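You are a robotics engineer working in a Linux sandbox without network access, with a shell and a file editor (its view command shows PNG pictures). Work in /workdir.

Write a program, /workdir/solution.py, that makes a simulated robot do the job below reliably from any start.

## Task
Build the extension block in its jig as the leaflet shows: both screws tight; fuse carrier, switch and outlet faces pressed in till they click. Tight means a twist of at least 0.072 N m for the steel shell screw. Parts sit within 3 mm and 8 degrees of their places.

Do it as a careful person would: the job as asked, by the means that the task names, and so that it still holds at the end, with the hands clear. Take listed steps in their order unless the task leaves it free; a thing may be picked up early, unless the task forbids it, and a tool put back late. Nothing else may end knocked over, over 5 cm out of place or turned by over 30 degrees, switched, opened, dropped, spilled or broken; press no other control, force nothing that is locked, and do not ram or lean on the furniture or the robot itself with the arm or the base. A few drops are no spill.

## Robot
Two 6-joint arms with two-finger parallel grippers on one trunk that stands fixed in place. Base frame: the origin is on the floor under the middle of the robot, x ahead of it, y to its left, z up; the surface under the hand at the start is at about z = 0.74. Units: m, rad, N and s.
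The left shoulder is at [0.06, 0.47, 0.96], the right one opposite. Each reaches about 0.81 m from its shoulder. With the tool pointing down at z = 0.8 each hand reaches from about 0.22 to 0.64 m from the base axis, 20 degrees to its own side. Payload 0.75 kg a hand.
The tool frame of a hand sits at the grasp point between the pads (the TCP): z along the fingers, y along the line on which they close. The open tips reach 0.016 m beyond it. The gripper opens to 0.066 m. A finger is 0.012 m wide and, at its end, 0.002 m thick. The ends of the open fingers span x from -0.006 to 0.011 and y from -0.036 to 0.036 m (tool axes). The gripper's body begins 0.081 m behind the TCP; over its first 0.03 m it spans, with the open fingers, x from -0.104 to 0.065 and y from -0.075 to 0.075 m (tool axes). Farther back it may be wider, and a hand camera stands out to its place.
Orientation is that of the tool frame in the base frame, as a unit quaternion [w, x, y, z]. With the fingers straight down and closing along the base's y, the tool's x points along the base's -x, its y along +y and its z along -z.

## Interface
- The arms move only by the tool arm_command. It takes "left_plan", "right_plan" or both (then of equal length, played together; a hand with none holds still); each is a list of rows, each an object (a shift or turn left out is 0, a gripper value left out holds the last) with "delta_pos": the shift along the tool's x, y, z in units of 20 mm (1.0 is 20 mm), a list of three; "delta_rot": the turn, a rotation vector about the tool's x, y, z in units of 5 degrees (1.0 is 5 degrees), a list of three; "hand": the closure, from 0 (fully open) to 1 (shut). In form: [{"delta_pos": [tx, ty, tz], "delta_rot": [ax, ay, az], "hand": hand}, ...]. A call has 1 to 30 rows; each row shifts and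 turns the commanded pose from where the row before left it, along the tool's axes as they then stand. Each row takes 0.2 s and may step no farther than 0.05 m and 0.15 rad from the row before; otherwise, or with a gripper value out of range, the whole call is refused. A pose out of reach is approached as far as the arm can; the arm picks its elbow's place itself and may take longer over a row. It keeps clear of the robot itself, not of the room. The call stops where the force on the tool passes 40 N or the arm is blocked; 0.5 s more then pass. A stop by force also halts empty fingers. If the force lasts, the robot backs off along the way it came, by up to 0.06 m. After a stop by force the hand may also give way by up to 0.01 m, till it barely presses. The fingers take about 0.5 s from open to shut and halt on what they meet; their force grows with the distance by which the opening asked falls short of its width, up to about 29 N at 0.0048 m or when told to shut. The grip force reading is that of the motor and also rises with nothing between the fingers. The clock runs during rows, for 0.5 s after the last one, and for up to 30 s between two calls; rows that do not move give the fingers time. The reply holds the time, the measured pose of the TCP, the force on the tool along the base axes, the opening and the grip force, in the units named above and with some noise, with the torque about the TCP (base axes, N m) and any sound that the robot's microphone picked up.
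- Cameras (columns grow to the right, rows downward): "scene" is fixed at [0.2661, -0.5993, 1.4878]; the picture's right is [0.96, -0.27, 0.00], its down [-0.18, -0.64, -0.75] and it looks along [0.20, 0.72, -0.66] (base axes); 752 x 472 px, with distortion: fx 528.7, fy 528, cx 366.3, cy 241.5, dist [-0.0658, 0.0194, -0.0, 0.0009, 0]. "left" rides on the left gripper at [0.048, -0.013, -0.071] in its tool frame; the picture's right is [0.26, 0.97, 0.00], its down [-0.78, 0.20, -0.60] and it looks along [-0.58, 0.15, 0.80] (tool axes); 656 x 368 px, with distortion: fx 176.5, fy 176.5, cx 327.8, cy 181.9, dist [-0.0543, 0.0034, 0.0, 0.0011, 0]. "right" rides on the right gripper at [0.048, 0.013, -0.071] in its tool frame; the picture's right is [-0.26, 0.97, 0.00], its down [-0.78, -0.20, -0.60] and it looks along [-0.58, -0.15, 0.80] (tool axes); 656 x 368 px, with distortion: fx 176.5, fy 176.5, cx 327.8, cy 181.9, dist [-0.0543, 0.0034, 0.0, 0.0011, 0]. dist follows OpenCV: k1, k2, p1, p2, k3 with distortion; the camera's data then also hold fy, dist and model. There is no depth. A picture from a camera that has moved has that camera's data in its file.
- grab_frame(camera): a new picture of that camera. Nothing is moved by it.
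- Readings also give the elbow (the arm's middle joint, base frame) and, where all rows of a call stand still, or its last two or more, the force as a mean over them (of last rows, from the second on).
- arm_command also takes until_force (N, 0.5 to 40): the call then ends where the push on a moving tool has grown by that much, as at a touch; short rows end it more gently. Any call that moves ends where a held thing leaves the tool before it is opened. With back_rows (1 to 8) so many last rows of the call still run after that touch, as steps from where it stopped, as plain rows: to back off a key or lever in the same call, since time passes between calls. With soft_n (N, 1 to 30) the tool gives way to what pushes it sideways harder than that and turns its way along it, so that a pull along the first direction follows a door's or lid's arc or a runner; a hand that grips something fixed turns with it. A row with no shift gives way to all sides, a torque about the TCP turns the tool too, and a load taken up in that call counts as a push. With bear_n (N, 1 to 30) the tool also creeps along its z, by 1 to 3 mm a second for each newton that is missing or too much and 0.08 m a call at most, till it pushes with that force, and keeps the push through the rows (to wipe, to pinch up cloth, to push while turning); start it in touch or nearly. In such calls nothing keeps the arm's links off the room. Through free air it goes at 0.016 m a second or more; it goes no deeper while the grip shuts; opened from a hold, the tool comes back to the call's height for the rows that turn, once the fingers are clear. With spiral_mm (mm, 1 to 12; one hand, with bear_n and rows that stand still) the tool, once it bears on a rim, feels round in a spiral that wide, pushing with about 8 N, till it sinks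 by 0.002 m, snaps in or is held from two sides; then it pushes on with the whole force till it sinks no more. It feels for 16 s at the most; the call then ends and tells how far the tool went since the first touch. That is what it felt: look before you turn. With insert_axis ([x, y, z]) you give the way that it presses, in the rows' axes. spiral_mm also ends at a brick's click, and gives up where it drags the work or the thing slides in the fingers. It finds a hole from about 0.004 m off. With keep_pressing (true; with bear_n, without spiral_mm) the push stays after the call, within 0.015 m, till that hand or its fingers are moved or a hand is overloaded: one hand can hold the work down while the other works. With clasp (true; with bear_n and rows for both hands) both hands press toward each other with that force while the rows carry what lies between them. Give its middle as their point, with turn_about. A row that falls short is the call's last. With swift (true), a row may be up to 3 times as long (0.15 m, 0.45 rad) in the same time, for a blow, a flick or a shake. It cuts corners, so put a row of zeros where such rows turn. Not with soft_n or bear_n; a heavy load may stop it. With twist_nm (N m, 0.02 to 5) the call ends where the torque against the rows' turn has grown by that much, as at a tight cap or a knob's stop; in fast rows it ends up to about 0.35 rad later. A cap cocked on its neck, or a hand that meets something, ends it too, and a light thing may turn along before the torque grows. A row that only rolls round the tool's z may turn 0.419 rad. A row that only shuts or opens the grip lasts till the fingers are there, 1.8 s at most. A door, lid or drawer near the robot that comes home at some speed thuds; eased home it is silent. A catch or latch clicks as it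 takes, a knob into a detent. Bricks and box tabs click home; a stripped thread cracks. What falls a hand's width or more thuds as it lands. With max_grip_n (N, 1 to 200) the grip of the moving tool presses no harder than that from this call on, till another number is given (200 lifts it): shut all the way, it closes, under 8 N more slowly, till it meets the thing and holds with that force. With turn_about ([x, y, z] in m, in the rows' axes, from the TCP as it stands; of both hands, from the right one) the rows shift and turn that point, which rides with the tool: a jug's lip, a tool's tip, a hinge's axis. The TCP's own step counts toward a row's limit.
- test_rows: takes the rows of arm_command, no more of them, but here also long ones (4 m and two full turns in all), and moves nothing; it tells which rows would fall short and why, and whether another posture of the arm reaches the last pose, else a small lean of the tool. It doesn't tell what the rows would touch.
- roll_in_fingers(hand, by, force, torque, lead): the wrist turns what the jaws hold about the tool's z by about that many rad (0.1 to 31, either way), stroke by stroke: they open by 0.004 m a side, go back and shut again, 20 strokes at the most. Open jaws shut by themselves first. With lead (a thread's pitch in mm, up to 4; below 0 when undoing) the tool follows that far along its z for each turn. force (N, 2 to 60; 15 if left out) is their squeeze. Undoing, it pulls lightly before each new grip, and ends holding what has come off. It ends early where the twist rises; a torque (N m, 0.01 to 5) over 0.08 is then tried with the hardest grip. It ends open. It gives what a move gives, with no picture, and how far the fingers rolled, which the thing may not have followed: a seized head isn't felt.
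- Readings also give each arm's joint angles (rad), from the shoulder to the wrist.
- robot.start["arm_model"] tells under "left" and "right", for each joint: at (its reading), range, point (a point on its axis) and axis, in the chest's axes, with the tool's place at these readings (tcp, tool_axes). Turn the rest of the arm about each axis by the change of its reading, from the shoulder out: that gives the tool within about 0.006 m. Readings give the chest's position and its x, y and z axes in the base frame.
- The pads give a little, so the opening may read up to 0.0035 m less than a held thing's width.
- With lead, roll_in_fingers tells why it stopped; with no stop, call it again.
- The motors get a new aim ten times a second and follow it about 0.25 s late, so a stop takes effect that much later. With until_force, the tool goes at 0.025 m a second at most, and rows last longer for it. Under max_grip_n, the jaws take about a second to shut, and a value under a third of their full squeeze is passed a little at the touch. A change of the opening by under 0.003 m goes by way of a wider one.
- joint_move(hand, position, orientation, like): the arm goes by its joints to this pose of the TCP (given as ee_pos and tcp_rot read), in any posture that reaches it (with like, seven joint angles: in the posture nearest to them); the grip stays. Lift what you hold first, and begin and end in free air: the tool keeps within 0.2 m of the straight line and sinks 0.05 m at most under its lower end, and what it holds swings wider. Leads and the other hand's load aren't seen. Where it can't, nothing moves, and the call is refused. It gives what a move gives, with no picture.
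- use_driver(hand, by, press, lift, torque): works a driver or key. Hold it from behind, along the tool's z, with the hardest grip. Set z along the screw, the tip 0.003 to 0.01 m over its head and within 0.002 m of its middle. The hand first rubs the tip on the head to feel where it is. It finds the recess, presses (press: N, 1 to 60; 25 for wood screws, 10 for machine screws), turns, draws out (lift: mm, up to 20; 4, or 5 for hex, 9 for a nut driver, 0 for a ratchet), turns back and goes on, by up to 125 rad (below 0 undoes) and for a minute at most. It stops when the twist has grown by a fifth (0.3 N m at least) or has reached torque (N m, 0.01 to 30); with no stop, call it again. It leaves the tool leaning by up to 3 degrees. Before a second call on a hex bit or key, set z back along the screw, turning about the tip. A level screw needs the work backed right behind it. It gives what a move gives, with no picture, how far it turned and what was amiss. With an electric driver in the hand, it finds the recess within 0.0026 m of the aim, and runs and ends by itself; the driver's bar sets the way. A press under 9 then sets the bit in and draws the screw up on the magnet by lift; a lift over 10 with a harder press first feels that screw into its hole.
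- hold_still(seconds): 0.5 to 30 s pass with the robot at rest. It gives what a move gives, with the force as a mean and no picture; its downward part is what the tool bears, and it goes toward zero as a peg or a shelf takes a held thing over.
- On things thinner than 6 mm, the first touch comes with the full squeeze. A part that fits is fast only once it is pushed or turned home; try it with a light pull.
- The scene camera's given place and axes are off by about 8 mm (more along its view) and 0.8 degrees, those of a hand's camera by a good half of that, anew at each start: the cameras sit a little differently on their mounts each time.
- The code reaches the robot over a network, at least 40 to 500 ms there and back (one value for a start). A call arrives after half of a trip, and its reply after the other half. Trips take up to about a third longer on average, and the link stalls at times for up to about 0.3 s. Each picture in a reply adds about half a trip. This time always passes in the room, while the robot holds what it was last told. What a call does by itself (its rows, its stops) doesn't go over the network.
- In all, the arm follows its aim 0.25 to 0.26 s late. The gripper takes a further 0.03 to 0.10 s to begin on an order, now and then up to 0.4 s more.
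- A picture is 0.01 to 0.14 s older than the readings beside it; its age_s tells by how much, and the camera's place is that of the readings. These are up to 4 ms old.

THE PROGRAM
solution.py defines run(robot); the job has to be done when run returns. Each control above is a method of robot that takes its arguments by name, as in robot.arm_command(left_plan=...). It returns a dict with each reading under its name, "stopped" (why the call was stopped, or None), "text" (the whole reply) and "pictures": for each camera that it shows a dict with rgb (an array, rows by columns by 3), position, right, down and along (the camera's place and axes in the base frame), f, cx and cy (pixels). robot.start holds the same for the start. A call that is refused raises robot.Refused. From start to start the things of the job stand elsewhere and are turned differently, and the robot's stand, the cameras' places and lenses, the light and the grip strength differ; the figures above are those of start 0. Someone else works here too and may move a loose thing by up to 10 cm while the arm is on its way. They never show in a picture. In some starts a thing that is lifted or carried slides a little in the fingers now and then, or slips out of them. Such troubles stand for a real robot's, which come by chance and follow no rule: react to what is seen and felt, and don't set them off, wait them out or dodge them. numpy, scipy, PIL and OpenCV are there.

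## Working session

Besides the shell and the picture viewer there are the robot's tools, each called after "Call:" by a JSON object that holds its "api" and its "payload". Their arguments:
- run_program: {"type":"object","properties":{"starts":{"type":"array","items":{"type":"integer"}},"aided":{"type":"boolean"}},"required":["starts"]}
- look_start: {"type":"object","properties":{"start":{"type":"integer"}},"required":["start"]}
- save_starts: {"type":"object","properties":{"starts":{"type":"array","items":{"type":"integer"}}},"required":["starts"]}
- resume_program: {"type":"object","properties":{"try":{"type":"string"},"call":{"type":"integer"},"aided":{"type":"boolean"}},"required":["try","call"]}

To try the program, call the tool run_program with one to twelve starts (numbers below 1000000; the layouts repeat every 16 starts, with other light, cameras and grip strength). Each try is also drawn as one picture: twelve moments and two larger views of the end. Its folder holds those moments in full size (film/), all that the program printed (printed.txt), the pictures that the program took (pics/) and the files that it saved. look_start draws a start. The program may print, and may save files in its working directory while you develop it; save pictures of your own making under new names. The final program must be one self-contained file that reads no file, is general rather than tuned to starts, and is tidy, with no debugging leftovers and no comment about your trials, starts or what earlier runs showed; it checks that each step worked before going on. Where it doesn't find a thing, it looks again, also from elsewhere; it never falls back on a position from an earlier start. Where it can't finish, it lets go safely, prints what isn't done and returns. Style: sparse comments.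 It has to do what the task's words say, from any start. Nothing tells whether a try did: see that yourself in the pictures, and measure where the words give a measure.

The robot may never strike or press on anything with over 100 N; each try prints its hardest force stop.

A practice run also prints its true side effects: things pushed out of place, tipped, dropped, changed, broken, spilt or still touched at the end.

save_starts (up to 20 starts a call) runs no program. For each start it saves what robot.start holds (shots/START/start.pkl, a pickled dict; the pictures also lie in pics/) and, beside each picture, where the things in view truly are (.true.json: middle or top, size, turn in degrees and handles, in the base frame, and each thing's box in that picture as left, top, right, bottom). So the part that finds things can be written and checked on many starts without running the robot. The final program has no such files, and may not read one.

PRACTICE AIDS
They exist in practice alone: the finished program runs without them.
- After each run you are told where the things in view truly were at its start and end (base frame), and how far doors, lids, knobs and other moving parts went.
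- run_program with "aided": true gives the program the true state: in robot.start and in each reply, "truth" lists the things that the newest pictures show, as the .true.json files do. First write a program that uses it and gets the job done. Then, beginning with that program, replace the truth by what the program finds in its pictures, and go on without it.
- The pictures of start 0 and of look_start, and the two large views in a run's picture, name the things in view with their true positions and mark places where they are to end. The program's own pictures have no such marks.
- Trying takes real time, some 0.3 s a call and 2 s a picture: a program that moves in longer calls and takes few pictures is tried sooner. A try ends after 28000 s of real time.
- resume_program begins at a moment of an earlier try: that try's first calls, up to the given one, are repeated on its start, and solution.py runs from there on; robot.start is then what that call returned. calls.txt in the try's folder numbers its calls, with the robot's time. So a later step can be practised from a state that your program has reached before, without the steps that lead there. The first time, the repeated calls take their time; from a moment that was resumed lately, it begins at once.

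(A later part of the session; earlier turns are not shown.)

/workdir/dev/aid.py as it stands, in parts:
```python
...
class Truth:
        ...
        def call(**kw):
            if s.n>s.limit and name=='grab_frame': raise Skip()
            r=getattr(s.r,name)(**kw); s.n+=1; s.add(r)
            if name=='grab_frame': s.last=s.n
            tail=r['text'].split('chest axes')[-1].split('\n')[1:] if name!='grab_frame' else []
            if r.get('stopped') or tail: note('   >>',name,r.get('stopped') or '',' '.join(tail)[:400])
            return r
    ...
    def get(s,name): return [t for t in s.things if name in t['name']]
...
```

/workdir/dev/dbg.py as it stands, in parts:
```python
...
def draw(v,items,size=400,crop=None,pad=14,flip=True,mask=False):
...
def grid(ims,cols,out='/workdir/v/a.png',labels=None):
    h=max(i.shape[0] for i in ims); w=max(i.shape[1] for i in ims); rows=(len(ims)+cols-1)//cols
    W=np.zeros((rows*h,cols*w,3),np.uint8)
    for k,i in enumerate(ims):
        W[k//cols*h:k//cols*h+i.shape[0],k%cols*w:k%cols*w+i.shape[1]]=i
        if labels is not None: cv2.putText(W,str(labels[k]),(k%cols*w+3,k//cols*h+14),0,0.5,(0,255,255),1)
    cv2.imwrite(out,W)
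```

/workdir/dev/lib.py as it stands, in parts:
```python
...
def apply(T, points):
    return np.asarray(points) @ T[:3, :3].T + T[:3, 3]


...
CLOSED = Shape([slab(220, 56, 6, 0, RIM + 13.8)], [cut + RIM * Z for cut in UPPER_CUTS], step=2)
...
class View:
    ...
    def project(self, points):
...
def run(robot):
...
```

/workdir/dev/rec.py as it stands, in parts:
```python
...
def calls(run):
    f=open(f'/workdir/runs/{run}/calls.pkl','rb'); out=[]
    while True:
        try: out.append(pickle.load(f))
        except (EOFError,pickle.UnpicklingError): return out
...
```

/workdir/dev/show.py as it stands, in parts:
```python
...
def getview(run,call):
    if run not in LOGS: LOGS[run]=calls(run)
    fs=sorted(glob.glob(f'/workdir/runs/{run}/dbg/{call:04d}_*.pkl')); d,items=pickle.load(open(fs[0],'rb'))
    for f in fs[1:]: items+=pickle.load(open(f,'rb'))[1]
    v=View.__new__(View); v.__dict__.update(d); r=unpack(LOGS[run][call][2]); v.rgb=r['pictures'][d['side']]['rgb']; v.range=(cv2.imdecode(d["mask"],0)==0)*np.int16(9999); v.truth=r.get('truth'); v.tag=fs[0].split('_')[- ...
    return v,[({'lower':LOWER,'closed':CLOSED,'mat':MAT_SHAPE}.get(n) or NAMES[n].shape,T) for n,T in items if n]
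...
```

View /workdir/v/a.png

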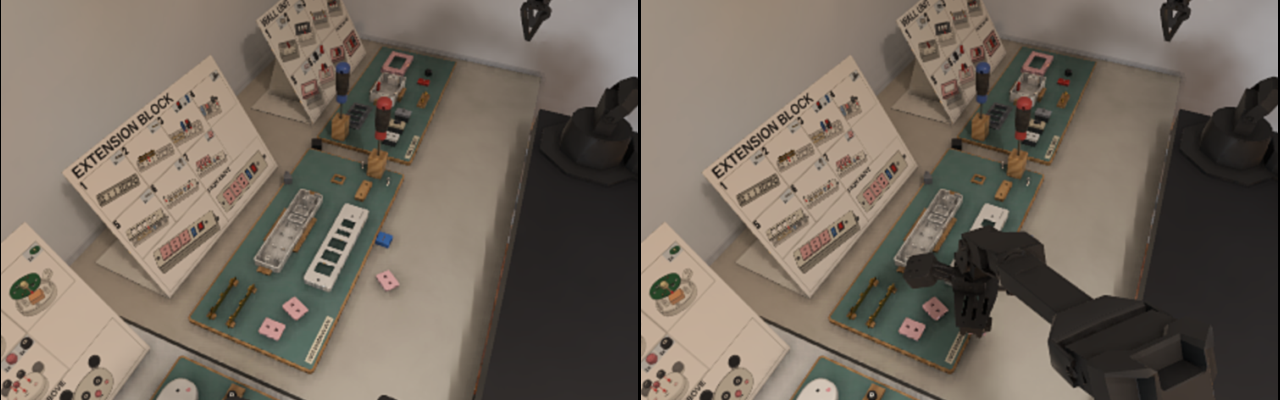

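```bash
cd /workdir/runs; L() { awk -F'[][ ]' -v a=$2 -v b=$3 '$2>=a && $2<=b' 020_start$1/log.txt | grep -v "stops so far: [0-9], the hardest at 40 N$" | sed -E 's/ [0-9]+s c[0-9]+\]/]/; s/, / /g' | cut -c1-170; }; L 11 0 500 | grep "upper shell" ; echo; L 11 262 275; echo;  L 10 660 721 | grep -v "look"
```

```text
[34] stock upper shell (1.1 False) err [ 0. -2.  1.] tilt 7/7 yaw -106/-106.0
[65] pick upper shell left cost 1.9 0.08 tilt 11.57 q [-0.938  0.608  1.739  0.278  0.82  -2.421]
[70]   refit upper shell 1.21 0.73 0.66 [ 0.8  1.1 -0.4  2.4 -4.9 -0.3] err [ 1. -0.  0.] tilt 7/7 yaw -106/-106.0
[79]   held upper shell 0.96 [-0.5  0.8 -0.7  0.1  0.1  0.1] err [ 0. -3.  1.] tilt 0/0 yaw -90/-90.0
[85] set down upper shell [-45. -75.   0.] [ 2.3 -1.   0.9 -2.  -6.5  0.8] 0
[151] review upper shell 0.65 err [-2. -1. -0.] tilt 0/0 yaw -90/-90.0
[472] plan upper shell 0.44
[472] pick upper shell left cost 0.44 0.44 tilt 0.0 q [-0.902  0.644  1.616  0.     0.881 -2.463]
[477]   refit upper shell 1.39 0.81 0.67 [ 6.3  1.5 -0.4  1.2 -3.9 -9.8] err [-0.  1. -1.] tilt 0/0 yaw -91/-90.0
[481]   refit upper shell 1.41 0.81 0.69 [-0.  -0.  -0.   1.4 -2.2 -0.5] err [-0.  0. -1.] tilt 0/0 yaw -91/-90.0
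[481] TROUBLE the planned grip does not suit the upper shell
[482] plan upper shell 3.3
[482] pick upper shell left cost 3.3 3.3 tilt 0.38 q [-0.892  0.651  1.603  0.008  0.885 -2.448]
[486]   refit upper shell 1.41 0.81 0.69 [ 0.  -0.3  0.1  0.3 -1.3  0.2] err [-0.  0. -0.] tilt 0/0 yaw -91/-90.0
[486] TROUBLE the planned grip does not suit the upper shell
[487] plan upper shell 3.32
[487] pick upper shell left cost 3.32 3.32 tilt 0.46 q [-0.902  0.665  1.576  0.01   0.898  0.682]
[492]   refit upper shell 1.42 0.79 0.74 [  0.1  -0.   -0.1 -10.4   2.    0.2] err [-0.  0. -1.] tilt 1/0 yaw -91/-90.0
[492] TROUBLE the planned grip does not suit the upper shell

[266]    look 0.69 551 [-0.1  0.4 -0.2 -1.2 -1.6  0.9]
[266]   refit contact strip 1.19 0.51 0.8 [-0.3  0.  -0.1  0.1 -3.1 -0.8] err [ 1. -1.  1.] tilt 1/0 yaw 90/-90.0
[270]   at [ 1.1 -0.2  1.2  0.5 -6.6 -0.1]
[271]   width 3.0 [-0.4 -0.9  1.  -0.6  0.4 -2.9]
[272]    >> arm_command stopped in row 6 (left hand): the held thing left the tool; the commanded pose is now the measured one stopped in row 6 (left hand): the held thin
[272] TROUBLE the contact strip is not held as it should be

[662] CHECKPOINT carried
[665]    peck [0.0 3.5 11.0 0.0] -> [0.6 2.9 9.5 -0.2] miss [0.5 -0.5 0.0 -0.1] -737.98 true z 9 c [0 1 9] t 2
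[666]    peck [0.0 3.5 9.0 0.0] -> [-0.7 2.6 6.9 0.2] miss [-0.1 -1.2 -1.6 0.0] -737.64 true z 6 c [-1 1 7] t 2
[667]    peck [0.0 3.5 7.0 0.0] -> [0.1 3.6 6.4 -0.1] miss [0.0 -1.2 -1.6 -0.0] -737.43 true z 6 c [0 2 6] t 2
[672]    felt [-2.3 -2.3 -1.2 -0.1 -0. ]
[672]    landed [1.1 4.3 0.6 -0.1] true z 0 c [1 3 0] t 2
[673]   held screw 0.28 [ 3.7  0.2  0.2 -0.   3.   0. ] err [ 2. -2. -0.] tilt 3/1 yaw -90/-156.0
[673]   on rim [4.8 3.8 0.0 -0.1] true z 0 c [1 3 0] t 1
[674]    peck [0.3 0.4 -4.0 -0.0] -> [2.0 2.3 -0.9 -0.1] miss [1.2 0.2 -1.6 -0.1] -737.4 true z -1 c [-3 1 0] t 8
[675]    peck [0.3 0.4 -4.0 -0.0] -> [-0.2 -0.2 -0.8 0.1] miss [0.8 -0.2 -1.6 -0.1] -738.56 true z -1 c [-5 -2 0] t 11
[676]    peck [0.5 0.4 -4.0 -0.1] -> [0.3 -0.2 -0.7 -0.1] miss [0.7 -0.6 -1.6 -0.1] -738.47 true z -1 c [-5 -2 0] t 12
[677]    peck [0.3 0.6 -4.0 -0.1] -> [-0.3 0.5 -0.8 -0.1] miss [0.2 -0.7 -1.6 -0.0] -738.45 true z -1 c [-5 -1 0] t 13
[678]    peck [0.7 0.6 -4.0 0.1] -> [1.5 0.4 -0.9 0.5] miss [0.8 -0.8 -1.6 0.2] -738.51 true z -1 c [-4 -1 0] t 13
[679]    peck [0.6 0.6 -4.0 -0.1] -> [-0.0 -0.2 -0.8 -0.4] miss [0.4 -1.4 -1.6 0.0] -738.92 true z -1 c [-5 -2 0] t 14
[680]    peck [0.6 0.6 -4.0 0.2] -> [0.3 1.1 -0.9 0.2] miss [0.1 -1.1 -1.6 0.1] -738.46 true z -1 c [-5 -1 0] t 14
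[681]    peck [0.7 0.5 -4.0 0.1] -> [2.1 0.8 -1.0 0.1] miss [1.1 -0.9 -1.6 0.1] -739.71 true z -1 c [-3 -1 0] t 14
[682]    peck [0.7 0.6 -4.0 0.1] -> [0.6 1.5 -0.9 0.3] miss [1.1 -0.2 -1.6 0.2] -738.34 true z -1 c [-5 0 0] t 14
[683]    peck [0.0 -4.6 11.0 0.0] -> [0.5 -5.0 11.0 0.0] miss [0.4 -0.4 0.0 0.0] -738.54 true z 11 c [-5 -7 12] t 14
[684]    peck [0.0 -4.6 9.0 0.0] -> [1.5 -4.5 9.6 -0.0] miss [1.6 -0.3 0.5 -0.0] -738.5 true z 10 c [-4 -6 10] t 13
[685]    peck [0.0 -4.6 7.0 0.0] -> [-0.2 -4.1 6.7 0.1] miss [1.5 -0.1 0.5 0.1] -739.25 true z 7 c [-6 -6 8] t 14
[691]    felt [-2.4 -1.5 -2.6 -1.  -0.1 -0.1]
[691]    landed [-0.1 -4.6 -1.0 0.1] true z -1 c [-6 -6 0] t 15
[692]   held screw 0.35 [-0.2 -0.1 -0.8  0.   3.2 -0. ] err [ 2. -4. -0.] tilt 5/15 yaw -90/-156.0
[692]   on rim [-0.6 -5.0 0.2 0.2] true z -1 c [-6 -6 0] t 15
[693]    peck [0.6 0.4 -4.0 0.0] -> [0.8 -0.8 -0.5 0.1] miss [1.7 -0.9 0.5 0.1] -741.34 true z -1 c [-5 -2 0] t 22
[694]    peck [0.5 0.5 -4.0 -0.0] -> [0.9 -1.0 -1.0 -0.2] miss [1.9 -1.9 0.5 0.0] -741.67 true z -2 c [-5 -2 -1] t 27
[695]    peck [0.5 0.5 -4.0 -0.2] -> [0.3 0.1 -1.5 -0.3] miss [1.8 -2.2 0.5 -0.0] -742.0 true z -2 c [-6 -1 -1] t 29
[696]    sink 0 [-0.9 0.9 -5.2 -0.2] true z -6 c [-7 0 -4] t 32
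[697]    sink 0 [-3.1 3.3 -8.7 0.1] true z -9 c [-9 2 -8] t 32
[698]    peck [0.6 0.6 -4.0 0.1] -> [-0.2 2.2 -3.0 0.3] miss [1.2 -1.1 0.5 0.1] -739.31 true z -4 c [-8 1 -2] t 32
[699]    sink 0 [-1.0 3.6 -5.9 0.5] true z -6 c [-9 2 -5] t 32
[700]    sink 0 [-3.4 5.6 -9.4 0.4] true z -10 c [-11 4 -8] t 32
[701]    peck [0.6 0.6 -4.0 0.0] -> [-0.3 1.4 -3.9 0.1] miss [0.5 -0.5 0.5 0.2] -737.56 true z -5 c [-8 0 -3] t 31
[702]    sink 0 [-1.6 2.4 -6.3 -0.1] true z -7 c [-9 1 -6] t 32
[703]    sink 0 [-3.4 3.4 -9.8 0.1] true z -10 c [-11 2 -9] t 32
[704]    sink 0 [-4.6 4.1 -11.4 0.4] true z -12 c [-12 3 -10] t 32
[705]    peck [0.8 0.6 -4.0 -0.1] -> [-0.1 -0.2 -3.9 -0.1] miss [-0.1 -1.1 0.5 0.2] -739.15 true z -4 c [-8 -1 -3] t 32
[706]    sink 0 [-0.1 0.5 -6.0 -0.1] true z -6 c [-8 0 -5] t 36
[707]    sink 0 [-1.6 2.5 -8.1 -0.1] true z -9 c [-10 1 -7] t 36
[708]    sink 0 [-3.9 3.5 -11.6 0.3] true z -11 c [-12 2 -10] t 37
[709]    peck [0.8 0.6 -4.0 0.0] -> [1.3 1.8 -3.2 0.3] miss [0.2 -0.3 0.5 0.4] -737.43 true z -3 c [-7 1 -2] t 36
[710]    sink 0 [-0.6 1.9 -6.8 0.3] true z -7 c [-9 1 -6] t 36
[711]    sink 0 [-2.0 2.8 -8.9 0.0] true z -9 c [-10 2 -8] t 36
[712]    >> arm_command  heard: pop
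[712]    sink 0 [-3.8 4.1 -11.3 -0.2] true z -11 c [-12 3 -10] t 37
[713]    peck [0.9 0.6 -4.0 0.2] -> [1.2 0.7 -3.2 0.1] miss [0.5 -0.2 0.5 0.3] -737.78 true z -4 c [-7 0 -2] t 36
[714]    sink 0 [0.7 1.0 -5.6 0.1] true z -6 c [-8 0 -4] t 36
[715]    sink 0 [-2.8 1.1 -9.8 -0.2] true z -10 c [-11 0 -9] t 37
[715] IN screw [-2.8 1.1 -9.8 -0.2] true z -10 c [-11 0 -9] t 37
[716]    >> arm_command  heard: pop
[716]    press 1 [-3.6 1.7 -11.6 -0.0] true z -12 c [-12 0 -10] t 37 False
[717]    press 3 [-3.1 2.1 -11.6 0.0] true z -12 c [-12 1 -10] t 37 False
[720] SEATED screw true [-127.   -4.    7.] yaw -77 tilt 104 z [-1 15] False
[721] DONE screw true [-127.   -4.    7.] yaw -77 tilt 104 z [-1 15] 0.55 0.18 0.3 [-0.2 -0.1 -0.   0.2 -0.3 -0.2]
```

```bash
cd /workdir/dev; cat sc.py; cat show.py; sed -n 1,207p ../src/20_vision.py
```

```text
"sc.py RUN call... : crops around the fitted item, plain"
from show import *
ims=[];lab=[]
for a in sys.argv[1:]:
    if '_' in a: run=a; continue
    v,items=getview(run,int(a)); s,T=items[0]; u=v.project(apply(T,s.corners.mean(0))[None])[0].round().astype(int); r=45
    u=np.clip(u,r,[656-r,368-r]); crop=[u[0]-r,u[1]-r,u[0]+r,u[1]+r]
    ims+=[draw(v,[],240,crop,flip=False)]; lab+=[a]
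grid(ims,6,labels=lab)
from dbg import *
from rec import *
NAMES={'grey cord sleeve':SLEEVE,'upper block shell':UPPER,'brass contact strip':STRIP,'blue fuse carrier':FUSE,'black mains switch':SWITCH,'steel shell screw':SCREW,'pink outlet face':FACE}
LOGS={}
def getview(run,call):
    if run not in LOGS: LOGS[run]=calls(run)
    fs=sorted(glob.glob(f'/workdir/runs/{run}/dbg/{call:04d}_*.pkl')); d,items=pickle.load(open(fs[0],'rb'))
    for f in fs[1:]: items+=pickle.load(open(f,'rb'))[1]
    v=View.__new__(View); v.__dict__.update(d); r=unpack(LOGS[run][call][2]); v.rgb=r['pictures'][d['side']]['rgb']; v.range=(cv2.imdecode(d["mask"],0)==0)*np.int16(9999); v.truth=r.get('truth'); v.tag=fs[0].split('_')[-1][:-4]
    return v,[({'lower':LOWER,'closed':CLOSED,'mat':MAT_SHAPE}.get(n) or NAMES[n].shape,T) for n,T in items if n]
if __name__=='__main__':
    ims=[];lab=[]; plain='-p' in sys.argv; full='-f' in sys.argv; args=[a for a in sys.argv[1:] if a[0]!='-']
    for a in args:
        if '_' in a: run=a; continue
        v,items=getview(run,int(a)); ims.append(draw(v,[] if plain else items,size=740 if full else 490,crop=[0,0,656,368] if full else [230,20,430,230] if v.side=='left' else [226,20,426,230],flip=False)); lab.append(f'{a} {v.tag}')
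    grid(ims,2 if full else 3,labels=lab)
# ---------------------------------------------------------------- pictures

class View:
    board = None  #D
    """One picture with the camera's pose T; range is how far (level, mm) each pixel sees, 0 on the fingers."""

    def __init__(self, picture, T):
        self.rgb, self.T = picture['rgb'], T
        self.K = np.array([[picture['f'], 0, picture['cx']], [0, picture['fy'], picture['cy']], [0, 0, 1]])
        self.dist = np.array(picture['dist'], float)
        self.range = np.full(self.rgb.shape[:2], 9999, np.int16)
        self.cache, self.board = {}, None

    def project(self, points):
        c = (np.asarray(points) - self.T[:3, 3]) @ self.T[:3, :3]
        depth = np.maximum(c[..., 2], .3 * norm(c))
        x, y = c[..., 0] / depth, c[..., 1] / depth
        r = x * x + y * y
        k1, k2, p1, p2, k3 = self.dist
        g = 1 + r * (k1 + r * (k2 + r * k3))
        return np.stack([self.K[0, 0] * (x * g + 2 * p1 * x * y + p2 * (r + 2 * x * x)) + self.K[0, 2],
                         self.K[1, 1] * (y * g + p1 * (r + 2 * y * y) + 2 * p2 * x * y) + self.K[1, 2]], -1)

    def rays(self, pixels):
        flat = cv2.undistortPointsIter(np.array(pixels, float).reshape(-1, 1, 2), self.K, self.dist, None, None,
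                                       (3, 20, 1e-7)).reshape(-1, 2)
        return unit(np.c_[flat, np.ones(len(flat))] @ self.T[:3, :3].T)

    def sees(self, points, uv=None):
        offset = np.asarray(points) - self.T[:3, 3]
        uv = self.project(points) if uv is None else uv
        (u, v), (rows, columns) = np.moveaxis(uv, -1, 0), self.range.shape
        inside = (u > 3) & (u < columns - 4) & (v > 3) & (v < rows - 4) & (offset @ self.T[:3, 2] > .33 * norm(offset))
        reach = self.range[((v + .5) * inside).astype(int), ((u + .5) * inside).astype(int)]
        if self.board is not None:
            local, eye = apply(self.board, points), apply(self.board, self.T[:3, 3])
            inside &= (local[..., 2] > -.002) | (inside_board(local + (eye - local) * -local[..., 2:] / eye[2]) < 0)
        return inside & (np.hypot(offset[..., 0], offset[..., 1]) < reach * MM)

    def channel(self, name):
        if name not in self.cache:
            self.cache[name] = CHANNELS[name](self).astype(np.float32)
        return self.cache[name]

    def gradient(self, name, blur):
        if (name, blur) not in self.cache:
            image = cv2.GaussianBlur(self.channel(name), (0, 0), blur)
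            self.cache[name, blur] = [np.atleast_3d(g) * blur for g in np.gradient(image, axis=(1, 0))]
        return self.cache[name, blur]


def greenness(view):
    rgb = cv2.GaussianBlur(view.rgb.astype(np.float32), (0, 0), .8)
    return np.clip((rgb[..., 1] - rgb[..., 0]) / (rgb[..., 1] + rgb[..., 0] + 20), -.1, .12) * 2


CHANNELS = {
    'colour': lambda view: np.sqrt(view.rgb / np.float32(255) + .02),
    'log': lambda view: np.log(view.rgb.mean(2) + 60),
    'green': greenness,
}


def sample(image, uv, how=cv2.INTER_CUBIC):
    uv = uv.astype(np.float32)
    return cv2.remap(image, uv[..., 0], uv[..., 1], how, borderMode=cv2.BORDER_REPLICATE)


def edge_peaks(image, uv, normal, span, polarity):
    """Offsets and strengths of the edges met along each normal; a known polarity damps the others."""
    steps = np.arange(-span - 1, span + 1.01, .5)
    line = uv[:, None] + steps[None, :, None] * normal[:, None]
    along = normal[:, None, ::-1] * [1, -1]
    profile = np.atleast_3d(sum(sample(image, line + k * along) for k in (-1, 0, 1)) / 3)
    change = profile[:, 2:] - profile[:, :-2]
    g = np.sqrt((change ** 2).mean(2)) * np.where(change.mean(2) * polarity[:, None] < 0, .15, 1)
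    before, middle, after = g[:, :-2], g[:, 1:-1], g[:, 2:]
    peak = (middle >= before) & (middle > after)
    return steps[2:-2] + peak * .25 * (after - before) / np.maximum(2 * middle - after - before, 1e-6), middle * peak


def edge_terms(view, shape, T, edges, span, pivot):
    """For each edge sample: how the pose moves it in the picture, the peaks near it, and its weight."""
    points = apply(T, edges.points)
    uv = view.project(points)
    slope = np.stack([view.project(points + 1e-5 * axis) - uv for axis in (X, Y, Z)], 1) * 1e5
    along = np.einsum('nk,nkj->nj', edges.spans @ T[:3, :3].T, slope)
    normal = unit(along[:, ::-1] * [1, -1])
    push = np.einsum('nkj,nj->nk', slope, normal)
    sign = np.where((push * (edges.side @ T[:3, :3].T)).sum(1) < 0, -1, 1)[:, None]
    offsets, strengths = edge_peaks(view.channel(shape.channel), uv, normal * sign, span, edges.shade * shape.polar)
    return np.c_[push, np.cross(points - pivot, push)] * sign, offsets, strengths, np.minimum(norm(along) / 3, 1)


def pull_to_edges(terms, span, prior, moved):
    """The step that best takes the samples to their peaks, its certainty, and each sample's support."""
    J, offsets, strengths, length = (np.concatenate(part) for part in zip(*terms))
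    appeal = strengths ** 2.5 / (strengths ** 2 + .03 ** 2)
    step = np.zeros(len(prior))
    for scale in np.geomspace(span * .7, max(.4, span * .25), 6):
        pull = appeal * np.exp(-.5 * ((offsets - (J @ step)[:, None]) / scale) ** 2)
        total = pull.sum(1)
        support = length * total / (total + .08)
        weighted = J * (support / (3 * scale ** 2))[:, None]
        info = weighted.T @ J
        step = np.linalg.solve(info + prior, weighted.T @ ((pull * offsets).sum(1) / (total + 1e-9)) - prior @ moved)
    return step, Record(info=info, score=support.sum() / length.sum(), count=length.sum())


def certainty(spread, axes=np.eye(3)):
    """spread: a pose's doubt in mm and degrees along the axes."""
    frame = np.kron(np.eye(2), axes)
    return frame @ np.diag(1 / (np.array(spread) * np.repeat([MM, DEG], 3)) ** 2) @ frame.T


def fit(shapes, T, views, spread, spans=(5, 3, 2, 1.5), axes=np.eye(3), pivot=(0, 0, 0)):
    """Moves shapes that share a pose onto the pictures' edges; they turn about the pivot, a point of theirs."""
    start, result = T @ pose(p=pivot), Record(T=T, score=0, info=np.zeros((6, 6)), count=0)
    for k, span in enumerate(spans):
        if k % 3 == 0:
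            seen = [(view, shape, edges) for view in views for shape in shapes for edges in [shape.edges(T, view)]
                    if len(edges.points) > 5]
        if seen:
            centre = T @ pose(p=pivot)
            terms = [edge_terms(view, shape, T, edges, span, centre[:3, 3]) for view, shape, edges in seen]
            step, result = pull_to_edges(terms, span, certainty(spread, axes), gap(start, centre))
            result.T = T = nudged(T, step, centre[:3, 3])
    return result


def lattice(reach, step):
    return np.array(list(itertools.product(*[np.arange(-(r // step), r // step + 1) * step for r in reach]))) * MM


def edge_match(shape, T, views, shifts, blur=1., most=120):
    """How well the shape's edges lie on the pictures' edges, for each of the shifts."""
    total, weight = np.zeros(len(shifts)), 1e-9
    for view in views:
        edges = shape.edges(T, view)
        if len(edges.points) < 6:
            continue
        few = slice(None, None, 1 + len(edges.points) // most)
        points = apply(T, edges.points[few])
        uv = view.project(points)
        along = view.project(points + edges.spans[few] @ T[:3, :3].T) - uv
        length = norm(along) * few.step
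        normal = unit(along[:, ::-1] * [1, -1])
        aside = view.project(points + .1 * MM * unit(edges.side[few]) @ T[:3, :3].T) - uv
        nx, ny = (normal * np.sign((aside * normal).sum(1))[:, None]).T[..., None].astype(np.float32)
        moved = view.project((points + shifts[:, None]).astype(np.float32))
        gx, gy = (np.atleast_3d(sample(g, moved, cv2.INTER_LINEAR)) for g in view.gradient(shape.channel, blur))
        across, aslant = gx * nx + gy * ny, gx * ny - gy * nx
        strength = np.maximum(np.sqrt((across ** 2).mean(2)) - np.sqrt((aslant ** 2).mean(2)), 0)
        if shape.polar:
            strength *= across.mean(2) * edges.shade[few] >= 0
        total += strength / (strength + .015) @ length
        weight += length.sum()
    return total / weight


class Hidden:
    """A shape without the edges that lie behind the screens, each a shape and its pose."""

    def __init__(self, shape, screens):
        self.shape, self.screens, self.channel, self.polar = shape, screens, shape.channel, shape.polar

    def edges(self, T, view):
        edges = self.shape.edges(T, view)
        for screen, U in self.screens:
            origin = apply(inv(U), view.T[:3, 3])
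            rays = apply(inv(U) @ T, edges.points) - origin
            if len(rays):
                keep = screen.cast(origin, unit(rays))[0] > norm(rays) - .0015
                edges = Record(**{name: values[keep] for name, values in vars(edges).items()})
        return edges


class FingerOutline:
    channel, polar = 'log', True

    def __init__(self, width):
        rows = [np.c_[np.linspace(a, b, n), np.tile(np.r_[unit(b - a) * 4, np.cross(Y, unit(b - a)) * turn], (n, 1))]
                for sign in (-1, 1) for *ends, n, turn in FINGER_LINES for a, b in [on_finger(ends, sign, width)]]
        self.rows = np.vstack(rows) * MM

    def edges(self, T, view):
        rows = self.rows[view.sees(apply(T, self.rows[:, :3]))]
        return Record(points=rows[:, :3], spans=rows[:, 3:6], side=rows[:, 6:], shade=np.ones(len(rows)))


def find_mount(views, width):
    """Where the camera truly sits on the hand, from the fingers' outline; the views hold its given place."""
    fingers, shifts = FingerOutline(width), lattice((13, 13, 13), 1.5)
    match = edge_match(fingers, np.eye(4), views, shifts, 2.) - (norm(shifts) / .08) ** 2
    found = fit([fingers], pose(p=shifts[match.argmax()]), views, (3, 3, 3, .3, .3, .3), (6, 4, 3, 2, 2))
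    return inv(found.T) @ views[0].T, found.score


def hand_mask(view, mount, width):
    fingers = Shape([on_finger(solid, sign, width) for sign in (-1, 1) for solid in FINGER], step=100)
    rows, columns = view.range.shape
    pixels = np.mgrid[1.5:rows:4, 1.5:columns:4][::-1].reshape(2, -1).T
    hit = fingers.cast(mount[:3, 3], view.rays(pixels) @ view.T[:3, :3] @ mount[:3, :3].T)[0] < 9
    soft = cv2.resize(hit.reshape(rows // 4, columns // 4).astype(np.float32), (columns, rows))
    return (cv2.GaussianBlur(soft, (0, 0), 2.5) < .1) * np.int16(9999)
```

```bash
cd /workdir/dev; cat > s2.py <<'EOF'
"s2.py RUN call... : crops around the held screw, plain and with the fit"
from show import *
ims=[];lab=[]
for a in sys.argv[1:]:
    if '_' in a: run=a; continue
    v,items=getview(run,int(a)); s,T=items[0]; u=v.project(apply(T,np.array([[0,0,.006]])))[0].round().astype(int); r=26
    crop=[u[0]-r,u[1]-r,u[0]+r,u[1]+r]
    ims+=[draw(v,[],250,crop,flip=False),draw(v,items[:1]+[(CLOSED,v.jig)],250,crop,flip=False)]; lab+=[run[9:]+':'+a,'']
grid(ims,6,labels=lab)
EOF
python3 s2.py 020_start10 673 692 838 020_start5 462 497 515 020_start0 669 707 020_start14 448 487 020_start9 463 547
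```

```text
(no output)
```

View /workdir/v/a.png

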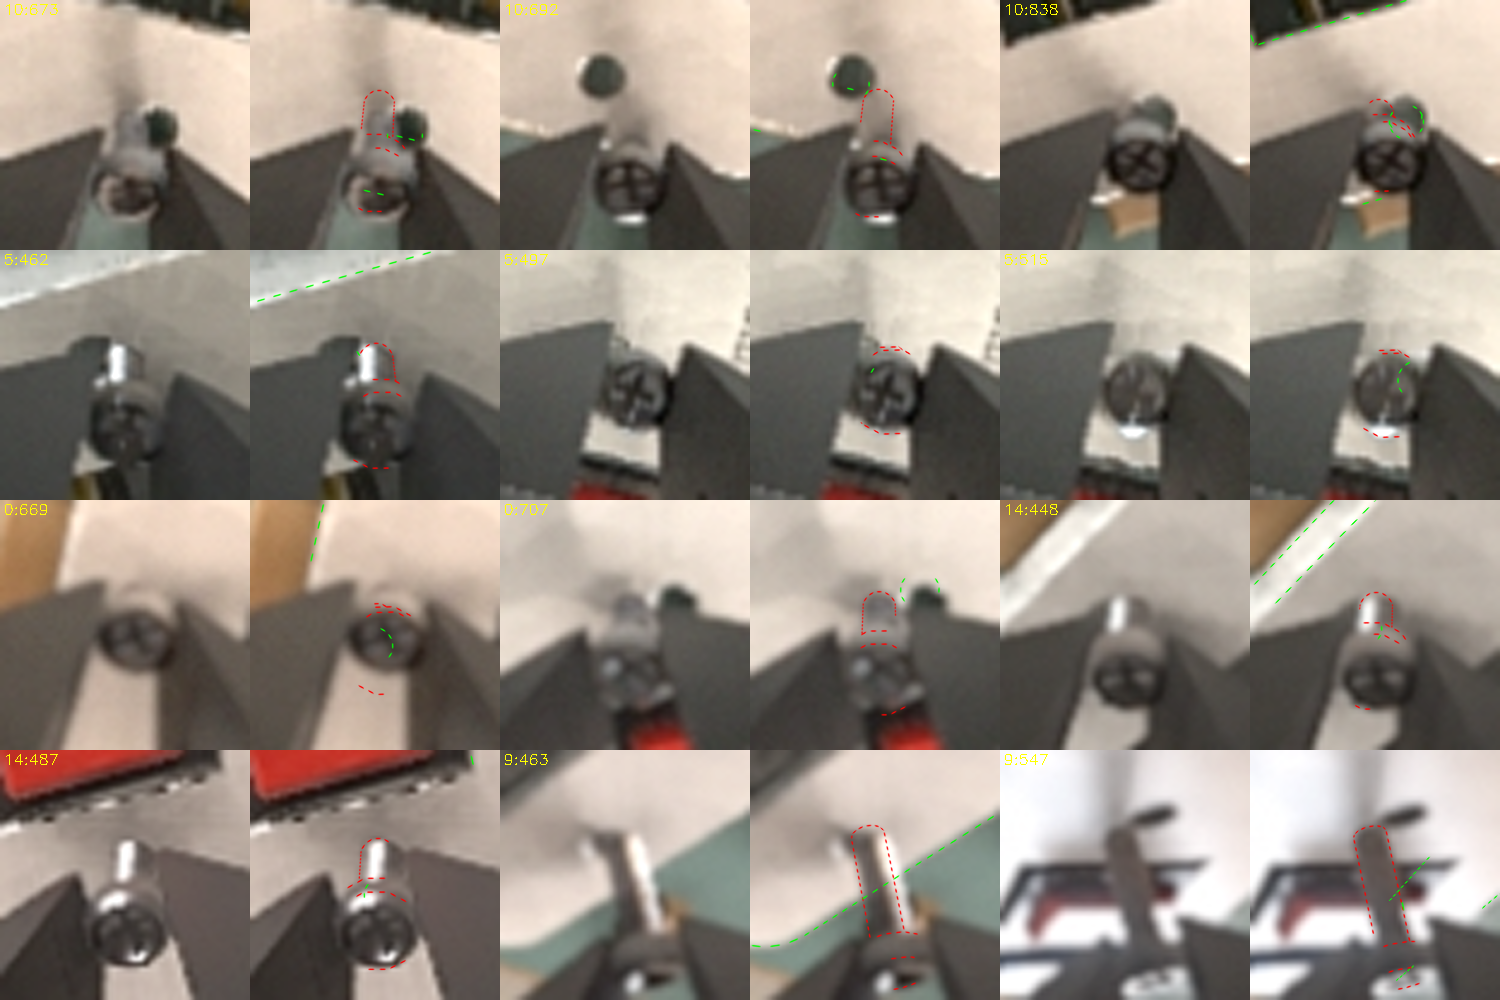

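```bash
cd /workdir/dev; python3 - <<'EOF'
from rec import *
import numpy as np
def show(run,ns,side,name):
    C=calls(run)
    for n in ns:
        r=C[n][2]; t=[t for t in r.get('truth') or [] if name in t['name']]
        print(n,C[n][0],r.get(side+'_ee_pos'),r.get(side+'_ft_force'),r.get(side+'_gripper_width'),r.get(side+'_grip_force'),[(x['centre'],x['tilt']) for x in t][:2],(r['stopped'] or '')[:20])
    return C
C=show('020_start2',[405,408,410,411,412,417,418,419,420,421,422],'left','mains switch')
print([t for t in C[300][2]['truth'] if 'screw' in t['name']])
C=show('020_start14',range(864,877),'left','outlet face')
EOF
grep -n -i -B2 -A12 "twist" exp9.py exp10.py | cut -c1-220 | head -70
```

```text
405 arm_command [0.4134, 0.0086, 0.7795] [-8.5, 10.0, 5.9] 0.0248 31.4 [([0.412, -0.003, 0.774], 3)] 
408 arm_command [0.4139, 0.0085, 0.779] [-1.8, 3.4, 14.4] 0.0248 30.8 [([0.412, -0.003, 0.773], 2)] 
410 arm_command [0.4142, 0.0086, 0.7786] [-3.5, 3.3, 22.1] 0.0248 31.1 [([0.412, -0.003, 0.773], 2)] 
411 arm_command [0.4143, 0.0087, 0.7784] [-5.2, 7.3, 24.6] 0.0249 30.7 [([0.412, -0.003, 0.773], 2)] 
412 arm_command [0.4128, 0.0112, 0.8054] [5.1, -5.2, -6.7] 0.0249 30.8 [([0.411, 0.0, 0.8], 2)] 
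417 grab_frame None None None None [([0.308, 0.207, 0.782], 1)] 
418 arm_command [0.3106, 0.2074, 0.7882] [-0.8, -0.4, 11.5] 0.0248 31.3 [([0.309, 0.207, 0.781], 2)] 
419 arm_command [0.311, 0.2079, 0.7854] [-1.8, 2.8, 29.2] 0.0248 30.7 [([0.309, 0.208, 0.777], 7)] 
420 arm_command [0.3114, 0.207, 0.7856] [-0.8, 1.4, 3.8] 0.0248 30.8 [([0.31, 0.207, 0.778], 7)] stopped in row 8 (le
421 arm_command [0.3119, 0.2068, 0.7854] [-4.0, 3.1, 20.8] 0.0248 30.9 [([0.31, 0.207, 0.777], 7)] 
422 arm_command [0.3125, 0.2065, 0.7852] [-6.3, 5.8, 24.6] 0.0248 31.2 [([0.311, 0.207, 0.777], 7)] 
[{'name': 'steel shell screw', 'centre': [0.368, 0.197, 0.762], 'size': [0.009, 0.009, 0.02], 'yaw': -164.0, 'tilt': 0, 'foot_top_z': [0.752, 0.772]}, {'name': 'steel shell screw', 'centre': [0.368, -0.089, 0.762], 'size': [0.009, 0.009, 0.02], 'yaw': -29.0, 'tilt': 0, 'foot_top_z': [0.752, 0.772]}, {'name': 'cross screwdriver', 'centre': [0.309, -0.192, 0.858], 'size': [0.204, 0.034, 0.031], 'yaw': 151.0, 'tilt': 89, 'foot_top_z': [0.755, 0.961], 'handles': [[0.311, -0.193, 0.915]]}]
864 arm_command [0.4158, 0.1095, 0.8003] [-0.7, -3.9, 4.9] 0.0379 32.8 [([0.423, 0.117, 0.783], 2), ([0.514, 0.061, 0.753], 24)] 
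865 arm_command [0.4154, 0.1092, 0.8007] [-1.1, -2.6, 7.2] 0.0379 32.8 [([0.422, 0.117, 0.783], 3), ([0.514, 0.061, 0.753], 24)] 
866 arm_command [0.4133, 0.1131, 0.823] [0.0, 0.7, -8.0] 0.0379 33.3 [([0.42, 0.122, 0.805], 6), ([0.514, 0.061, 0.753], 24)] 
867 arm_command [0.3569, 0.0603, 0.8113] [-5.7, 8.8, -0.8] 0.0379 33.3 [([0.362, 0.074, 0.795], 7), ([0.514, 0.061, 0.753], 24)] 
868 arm_command [0.3133, 0.0302, 0.8021] [-5.2, 8.7, -0.9] 0.0379 33.2 [([0.322, 0.047, 0.787], 1), ([0.514, 0.061, 0.753], 24)] 
869 joint_move [0.3122, 0.0317, 0.7977] [0.5, -0.7, 2.8] 0.0379 33.0 [([0.321, 0.048, 0.782], 0), ([0.514, 0.061, 0.753], 24)] 
870 arm_command [0.3152, 0.0266, 0.797] [0.0, 2.1, 17.4] 0.0379 32.8 [([0.324, 0.043, 0.782], 0), ([0.514, 0.061, 0.753], 24)] 
871 grab_frame None None None None [([0.324, 0.043, 0.782], 0), ([0.514, 0.061, 0.753], 24)] 
872 arm_command [0.318, 0.0217, 0.7968] [-5.0, 10.0, 18.6] 0.0379 33.0 [([0.327, 0.038, 0.782], 0), ([0.514, 0.061, 0.753], 24)] 
873 arm_command [0.3192, 0.0193, 0.796] [-8.7, 15.4, 36.3] 0.0379 33.0 [([0.328, 0.036, 0.782], 0), ([0.514, 0.061, 0.753], 24)] 
874 arm_command [0.3192, 0.0194, 0.7967] [-0.7, 1.4, 1.8] 0.0379 32.5 [([0.328, 0.036, 0.782], 0), ([0.514, 0.061, 0.753], 24)] stopped in row 1 (le
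875 arm_command [0.3198, 0.0181, 0.7968] [-3.4, 5.3, 16.1] 0.0379 33.0 [([0.329, 0.035, 0.782], 0), ([0.514, 0.061, 0.753], 24)] 
876 arm_command [0.3201, 0.017, 0.7967] [-0.4, 1.0, 18.0] 0.0379 33.1 [([0.329, 0.034, 0.782], 0), ([0.514, 0.061, 0.753], 24)] 
```

```bash
cd /workdir/runs; L() { awk -F'[][ ]' -v a=$2 -v b=$3 '$2>=a && $2<=b' 020_start$1/log.txt | grep -E "peck|held|on rim|sink|IN |pick" | sed -E 's/ [0-9]+s c[0-9]+\]/]/; s/, / /g; s/miss .* true/true/; s/peck//; s/ +/ /g' | cut -c1-100; }; L 0 669 678; L 0 707 720; echo; L 5 472 476; L 5 497 527; echo; L 10 838 848;  L 10 1010 1027
```

```text
[669] held screw 0.34 [-2.6 -0.1 -3.7 -0. -3.2 -0. ] err [-3. -1. -0.] tilt 2/1 yaw -59/-141.0
[669] on rim [-0.6 2.5 0.1 0.0] true z 0 c [3 6 0] t 1
[670] [0.5 0.1 -4.0 0.0] -> [0.7 1.5 0.2 -0.2] true z 0 c [4 4 0] t 1
[671] [0.5 0.1 -4.0 -0.0] -> [1.4 -0.6 0.5 -0.0] true z 0 c [4 2 0] t 2
[672] [0.5 0.2 -4.0 0.0] -> [-0.4 0.9 0.2 0.3] true z 0 c [2 4 0] t 1
[673] [0.5 0.1 -4.0 -0.1] -> [-0.5 0.3 0.2 -0.3] true z 0 c [2 3 0] t 1
[674] [0.6 0.1 -4.0 0.2] -> [2.4 0.6 0.2 0.4] true z 0 c [4 3 0] t 2
[675] [0.6 0.1 -4.0 0.0] -> [-2.0 -1.4 -5.2 -0.4] true z -6 c [0 1 -6] t 2
[676] sink 0 [-1.3 -1.1 -9.6 -0.2] true z -10 c [0 0 -10] t 0
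[677] sink 0 [0.1 -1.2 -10.1 -0.1] true z -10 c [0 0 -10] t 1
[677] IN screw [0.1 -1.2 -10.1 -0.1] true z -10 c [0 0 -10] t 1
[707] held screw 0.44 [ 0.4 -0. -0.1 -0. 2.8 0. ] err [ 0. 1. -0.] tilt 3/1 yaw -90/24.0
[707] on rim [-0.4 4.4 0.1 0.0] true z 0 c [0 5 0] t 1
[708] [-0.4 0.4 -4.0 0.0] -> [-1.6 0.8 0.2 0.1] true z 0 c [0 1 0] t 1
[709] [-0.4 0.4 -4.0 0.0] -> [-0.2 -0.0 0.3 0.3] true z 0 c [2 0 0] t 1
[710] [-0.3 0.6 -4.0 -0.2] -> [-0.5 1.1 0.3 -0.2] true z 0 c [1 1 0] t 2
[711] [-0.6 0.3 -4.0 0.1] -> [-0.4 -0.0 0.1 -0.3] true z 0 c [1 0 0] t 2
[712] [0.1 0.5 -4.0 -0.2] -> [0.4 0.7 0.2 0.0] true z 0 c [2 1 0] t 2
[713] [-0.5 0.5 -4.0 0.0] -> [-0.6 0.1 0.3 0.1] true z 0 c [1 0 0] t 1
[714] [-0.0 0.5 -4.0 0.1] -> [0.6 0.1 0.3 -0.0] true z 0 c [2 0 0] t 2
[715] [-1.3 0.1 -4.0 0.1] -> [0.6 -2.4 0.2 0.3] true z 0 c [2 -2 0] t 1
[716] [-1.3 0.1 -4.0 0.1] -> [-2.3 1.0 -1.5 -0.3] true z -1 c [-1 2 0] t 9
[717] sink 0 [-2.5 1.2 -1.4 -0.4] true z -1 c [-1 2 0] t 9
[718] sink 1 [-2.6 1.7 -1.4 -0.4] true z -1 c [-1 2 0] t 9
[719] sink 2 [-1.0 -1.1 -5.3 0.2] true z -5 c [1 -1 -4] t 8
[720] sink 2 [-0.8 -1.9 -8.9 0.4] true z -8 c [1 -1 -8] t 8

[497] held screw 0.42 [-1.7 0. -0.2 0. -3.1 0. ] err [-1. 0. -0.] tilt 2/1 yaw 90/-96.0
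[497] on rim [1.0 3.4 -0.3 0.2] true z 0 c [0 1 0] t 1
[498] [-0.4 -0.3 -4.0 0.0] -> [-0.0 -0.1 -0.3 0.2] true z 0 c [-1 -2 0] t 3
[499] [-0.8 -0.3 -4.0 0.0] -> [-1.6 -0.8 0.1 -0.1] true z 0 c [-2 -3 0] t 3
[500] [-0.7 -0.2 -4.0 0.1] -> [-1.4 -1.1 -0.0 0.3] true z 0 c [-1 -3 0] t 3
[501] [-0.7 -0.2 -4.0 -0.0] -> [-0.3 -0.1 -0.1 0.0] true z 0 c [0 -1 0] t 3
[502] [0.2 -0.6 -4.0 0.0] -> [0.1 -0.7 -0.2 0.1] true z 0 c [0 -2 0] t 5
[503] [-0.9 -0.1 -4.0 0.2] -> [-0.5 0.3 -0.5 0.2] true z -1 c [0 0 0] t 6
[504] [-0.9 -0.2 -4.0 -0.1] -> [-1.9 -0.9 -0.4 -0.1] true z -1 c [-1 -2 0] t 7
[505] [-0.9 -0.2 -4.0 -0.2] -> [-0.5 -0.1 -0.3 -0.3] true z -1 c [0 -1 0] t 7
[506] [0.4 -0.6 -4.0 -0.1] -> [0.4 0.3 -0.3 -0.1] true z -1 c [1 0 0] t 8
[507] [0.0 -4.6 11.0 0.0] -> [-0.5 -6.0 10.4 -0.0] true z 10 c [0 -6 11] t 9
[508] [0.0 -4.6 9.0 0.0] -> [0.2 -4.7 8.3 0.1] true z 8 c [1 -5 8] t 9
[509] [0.0 -4.6 7.0 0.0] -> [2.4 -3.2 4.2 0.1] true z 4 c [3 -4 4] t 9
[515] held screw 0.64 [-0.3 -0. -0.3 -0. -0.1 -0. ] err [ 0. -1. -0.] tilt 3/9 yaw 90/-97.0
[515] on rim [1.0 -4.8 -0.3 0.0] true z -1 c [1 -5 0] t 9
[516] [-0.8 -0.1 -4.0 0.0] -> [-3.1 -1.1 -0.6 0.1] true z -1 c [-3 -2 0] t 9
[517] [-0.8 -0.1 -4.0 0.0] -> [-1.5 0.2 -0.7 -0.2] true z -1 c [-1 0 0] t 10
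[518] [-0.7 -0.2 -4.0 0.0] -> [-1.6 -1.3 -0.4 0.2] true z -1 c [-2 -2 0] t 10
[519] [-0.7 -0.1 -4.0 -0.1] -> [-0.7 0.5 -0.7 -0.2] true z -1 c [0 0 0] t 10
[520] [-0.6 -0.2 -4.0 0.0] -> [-0.6 -0.6 -0.5 -0.0] true z -1 c [0 -1 0] t 10
[521] [-0.7 -0.1 -4.0 0.1] -> [-1.3 -0.1 -0.7 0.2] true z -1 c [-1 -1 0] t 10
[522] [-0.3 -0.0 -4.0 0.1] -> [0.1 -0.4 -0.6 0.0] true z -1 c [0 -1 0] t 11
[523] [-0.4 -0.0 -4.0 -0.1] -> [-0.4 0.1 -0.6 0.0] true z -1 c [0 -1 0] t 11
[524] [0.4 -1.2 -4.0 0.0] -> [0.4 -0.9 -0.4 -0.2] true z -1 c [0 -2 0] t 11
[525] [-2.1 0.1 -4.0 -0.1] -> [-1.8 0.4 -1.9 0.1] true z -2 c [-2 0 -1] t 11
[526] sink 0 [-1.2 0.9 -5.9 0.2] true z -6 c [-1 0 -6] t 12
[527] sink 0 [-1.6 0.6 -8.9 0.0] true z -9 c [-1 0 -8] t 12

[838] held screw 0.4 [2. 0.1 2.1 0. 2.8 0. ] err [ 1. -1. -0.] tilt 3/1 yaw -90/132.0
[838] on rim [2.7 2.6 0.3 0.0] true z 0 c [1 3 0] t 1
[839] [0.3 0.4 -4.0 0.0] -> [1.8 1.0 0.1 0.1] true z 0 c [-1 1 0] t 2
[840] [0.3 0.4 -4.0 -0.0] -> [-0.4 0.9 0.0 0.1] true z 0 c [-3 1 0] t 3
[841] [0.4 0.3 -4.0 -0.1] -> [-0.2 -0.0 -0.1 0.1] true z 0 c [-3 0 0] t 3
[842] [0.6 0.3 -4.0 0.0] -> [0.6 0.8 0.2 0.1] true z 0 c [-2 0 0] t 3
[843] [0.7 0.1 -4.0 0.0] -> [-1.4 -0.4 0.0 0.2] true z 0 c [-4 -1 0] t 3
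[844] [0.7 0.1 -4.0 -0.2] -> [2.2 -0.4 0.1 -0.2] true z 0 c [0 0 0] t 3
[845] [0.7 0.1 -4.0 0.1] -> [0.6 0.5 0.1 0.2] true z 0 c [-2 0 0] t 3
[846] [0.9 -0.1 -4.0 -0.1] -> [2.0 0.2 0.1 -0.1] true z 0 c [-1 0 0] t 4
[847] [0.8 -0.1 -4.0 0.1] -> [0.5 -1.5 0.0 -0.0] true z 0 c [-2 -2 0] t 4
[848] [0.0 -4.6 11.0 0.0] -> [0.4 -6.6 9.1 0.3] true z 8 c [-3 -7 9] t 4
[1012] [0.0 3.5 11.0 0.0] -> [-1.5 3.3 8.6 -0.3] true z 8 c [-2 4 8] t 2
[1013] [0.0 3.5 9.0 0.0] -> [-0.2 4.4 5.8 0.4] true z 5 c [-1 4 5] t 3
[1014] [0.0 3.5 7.0 0.0] -> [-0.7 2.0 5.8 -0.1] true z 5 c [-1 2 5] t 2
[1020] held screw 0.63 [ 0.8 -0.1 0.1 0. 0.1 -0. ] err [ 1. 1. -0.] tilt 0/2 yaw 30/75.0
[1020] on rim [0.7 3.8 -0.2 -0.0] true z 0 c [-1 3 0] t 2
[1021] [0.5 0.2 -4.0 0.0] -> [2.8 0.7 0.0 -0.1] true z 0 c [1 0 0] t 1
[1022] [0.5 0.2 -4.0 0.0] -> [-0.1 0.2 -3.3 -0.1] true z -3 c [-1 0 -3] t 2
[1023] sink 0 [0.6 0.5 -3.7 -0.1] true z -4 c [-1 -1 -3] t 2
[1024] sink 1 [-1.8 0.6 -3.5 0.4] true z -3 c [-2 -1 -3] t 1
[1025] sink 2 [0.6 -1.0 -3.4 0.1] true z -3 c [0 -2 -3] t 1
[1026] sink 3 [-0.2 1.0 -6.9 0.1] true z -7 c [0 0 -7] t 1
[1027] sink 3 [0.2 1.6 -11.2 0.4] true z -11 c [0 0 -11] t 0
[1027] IN screw [0.2 1.6 -11.2 0.4] true z -11 c [0 0 -11] t 0
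```

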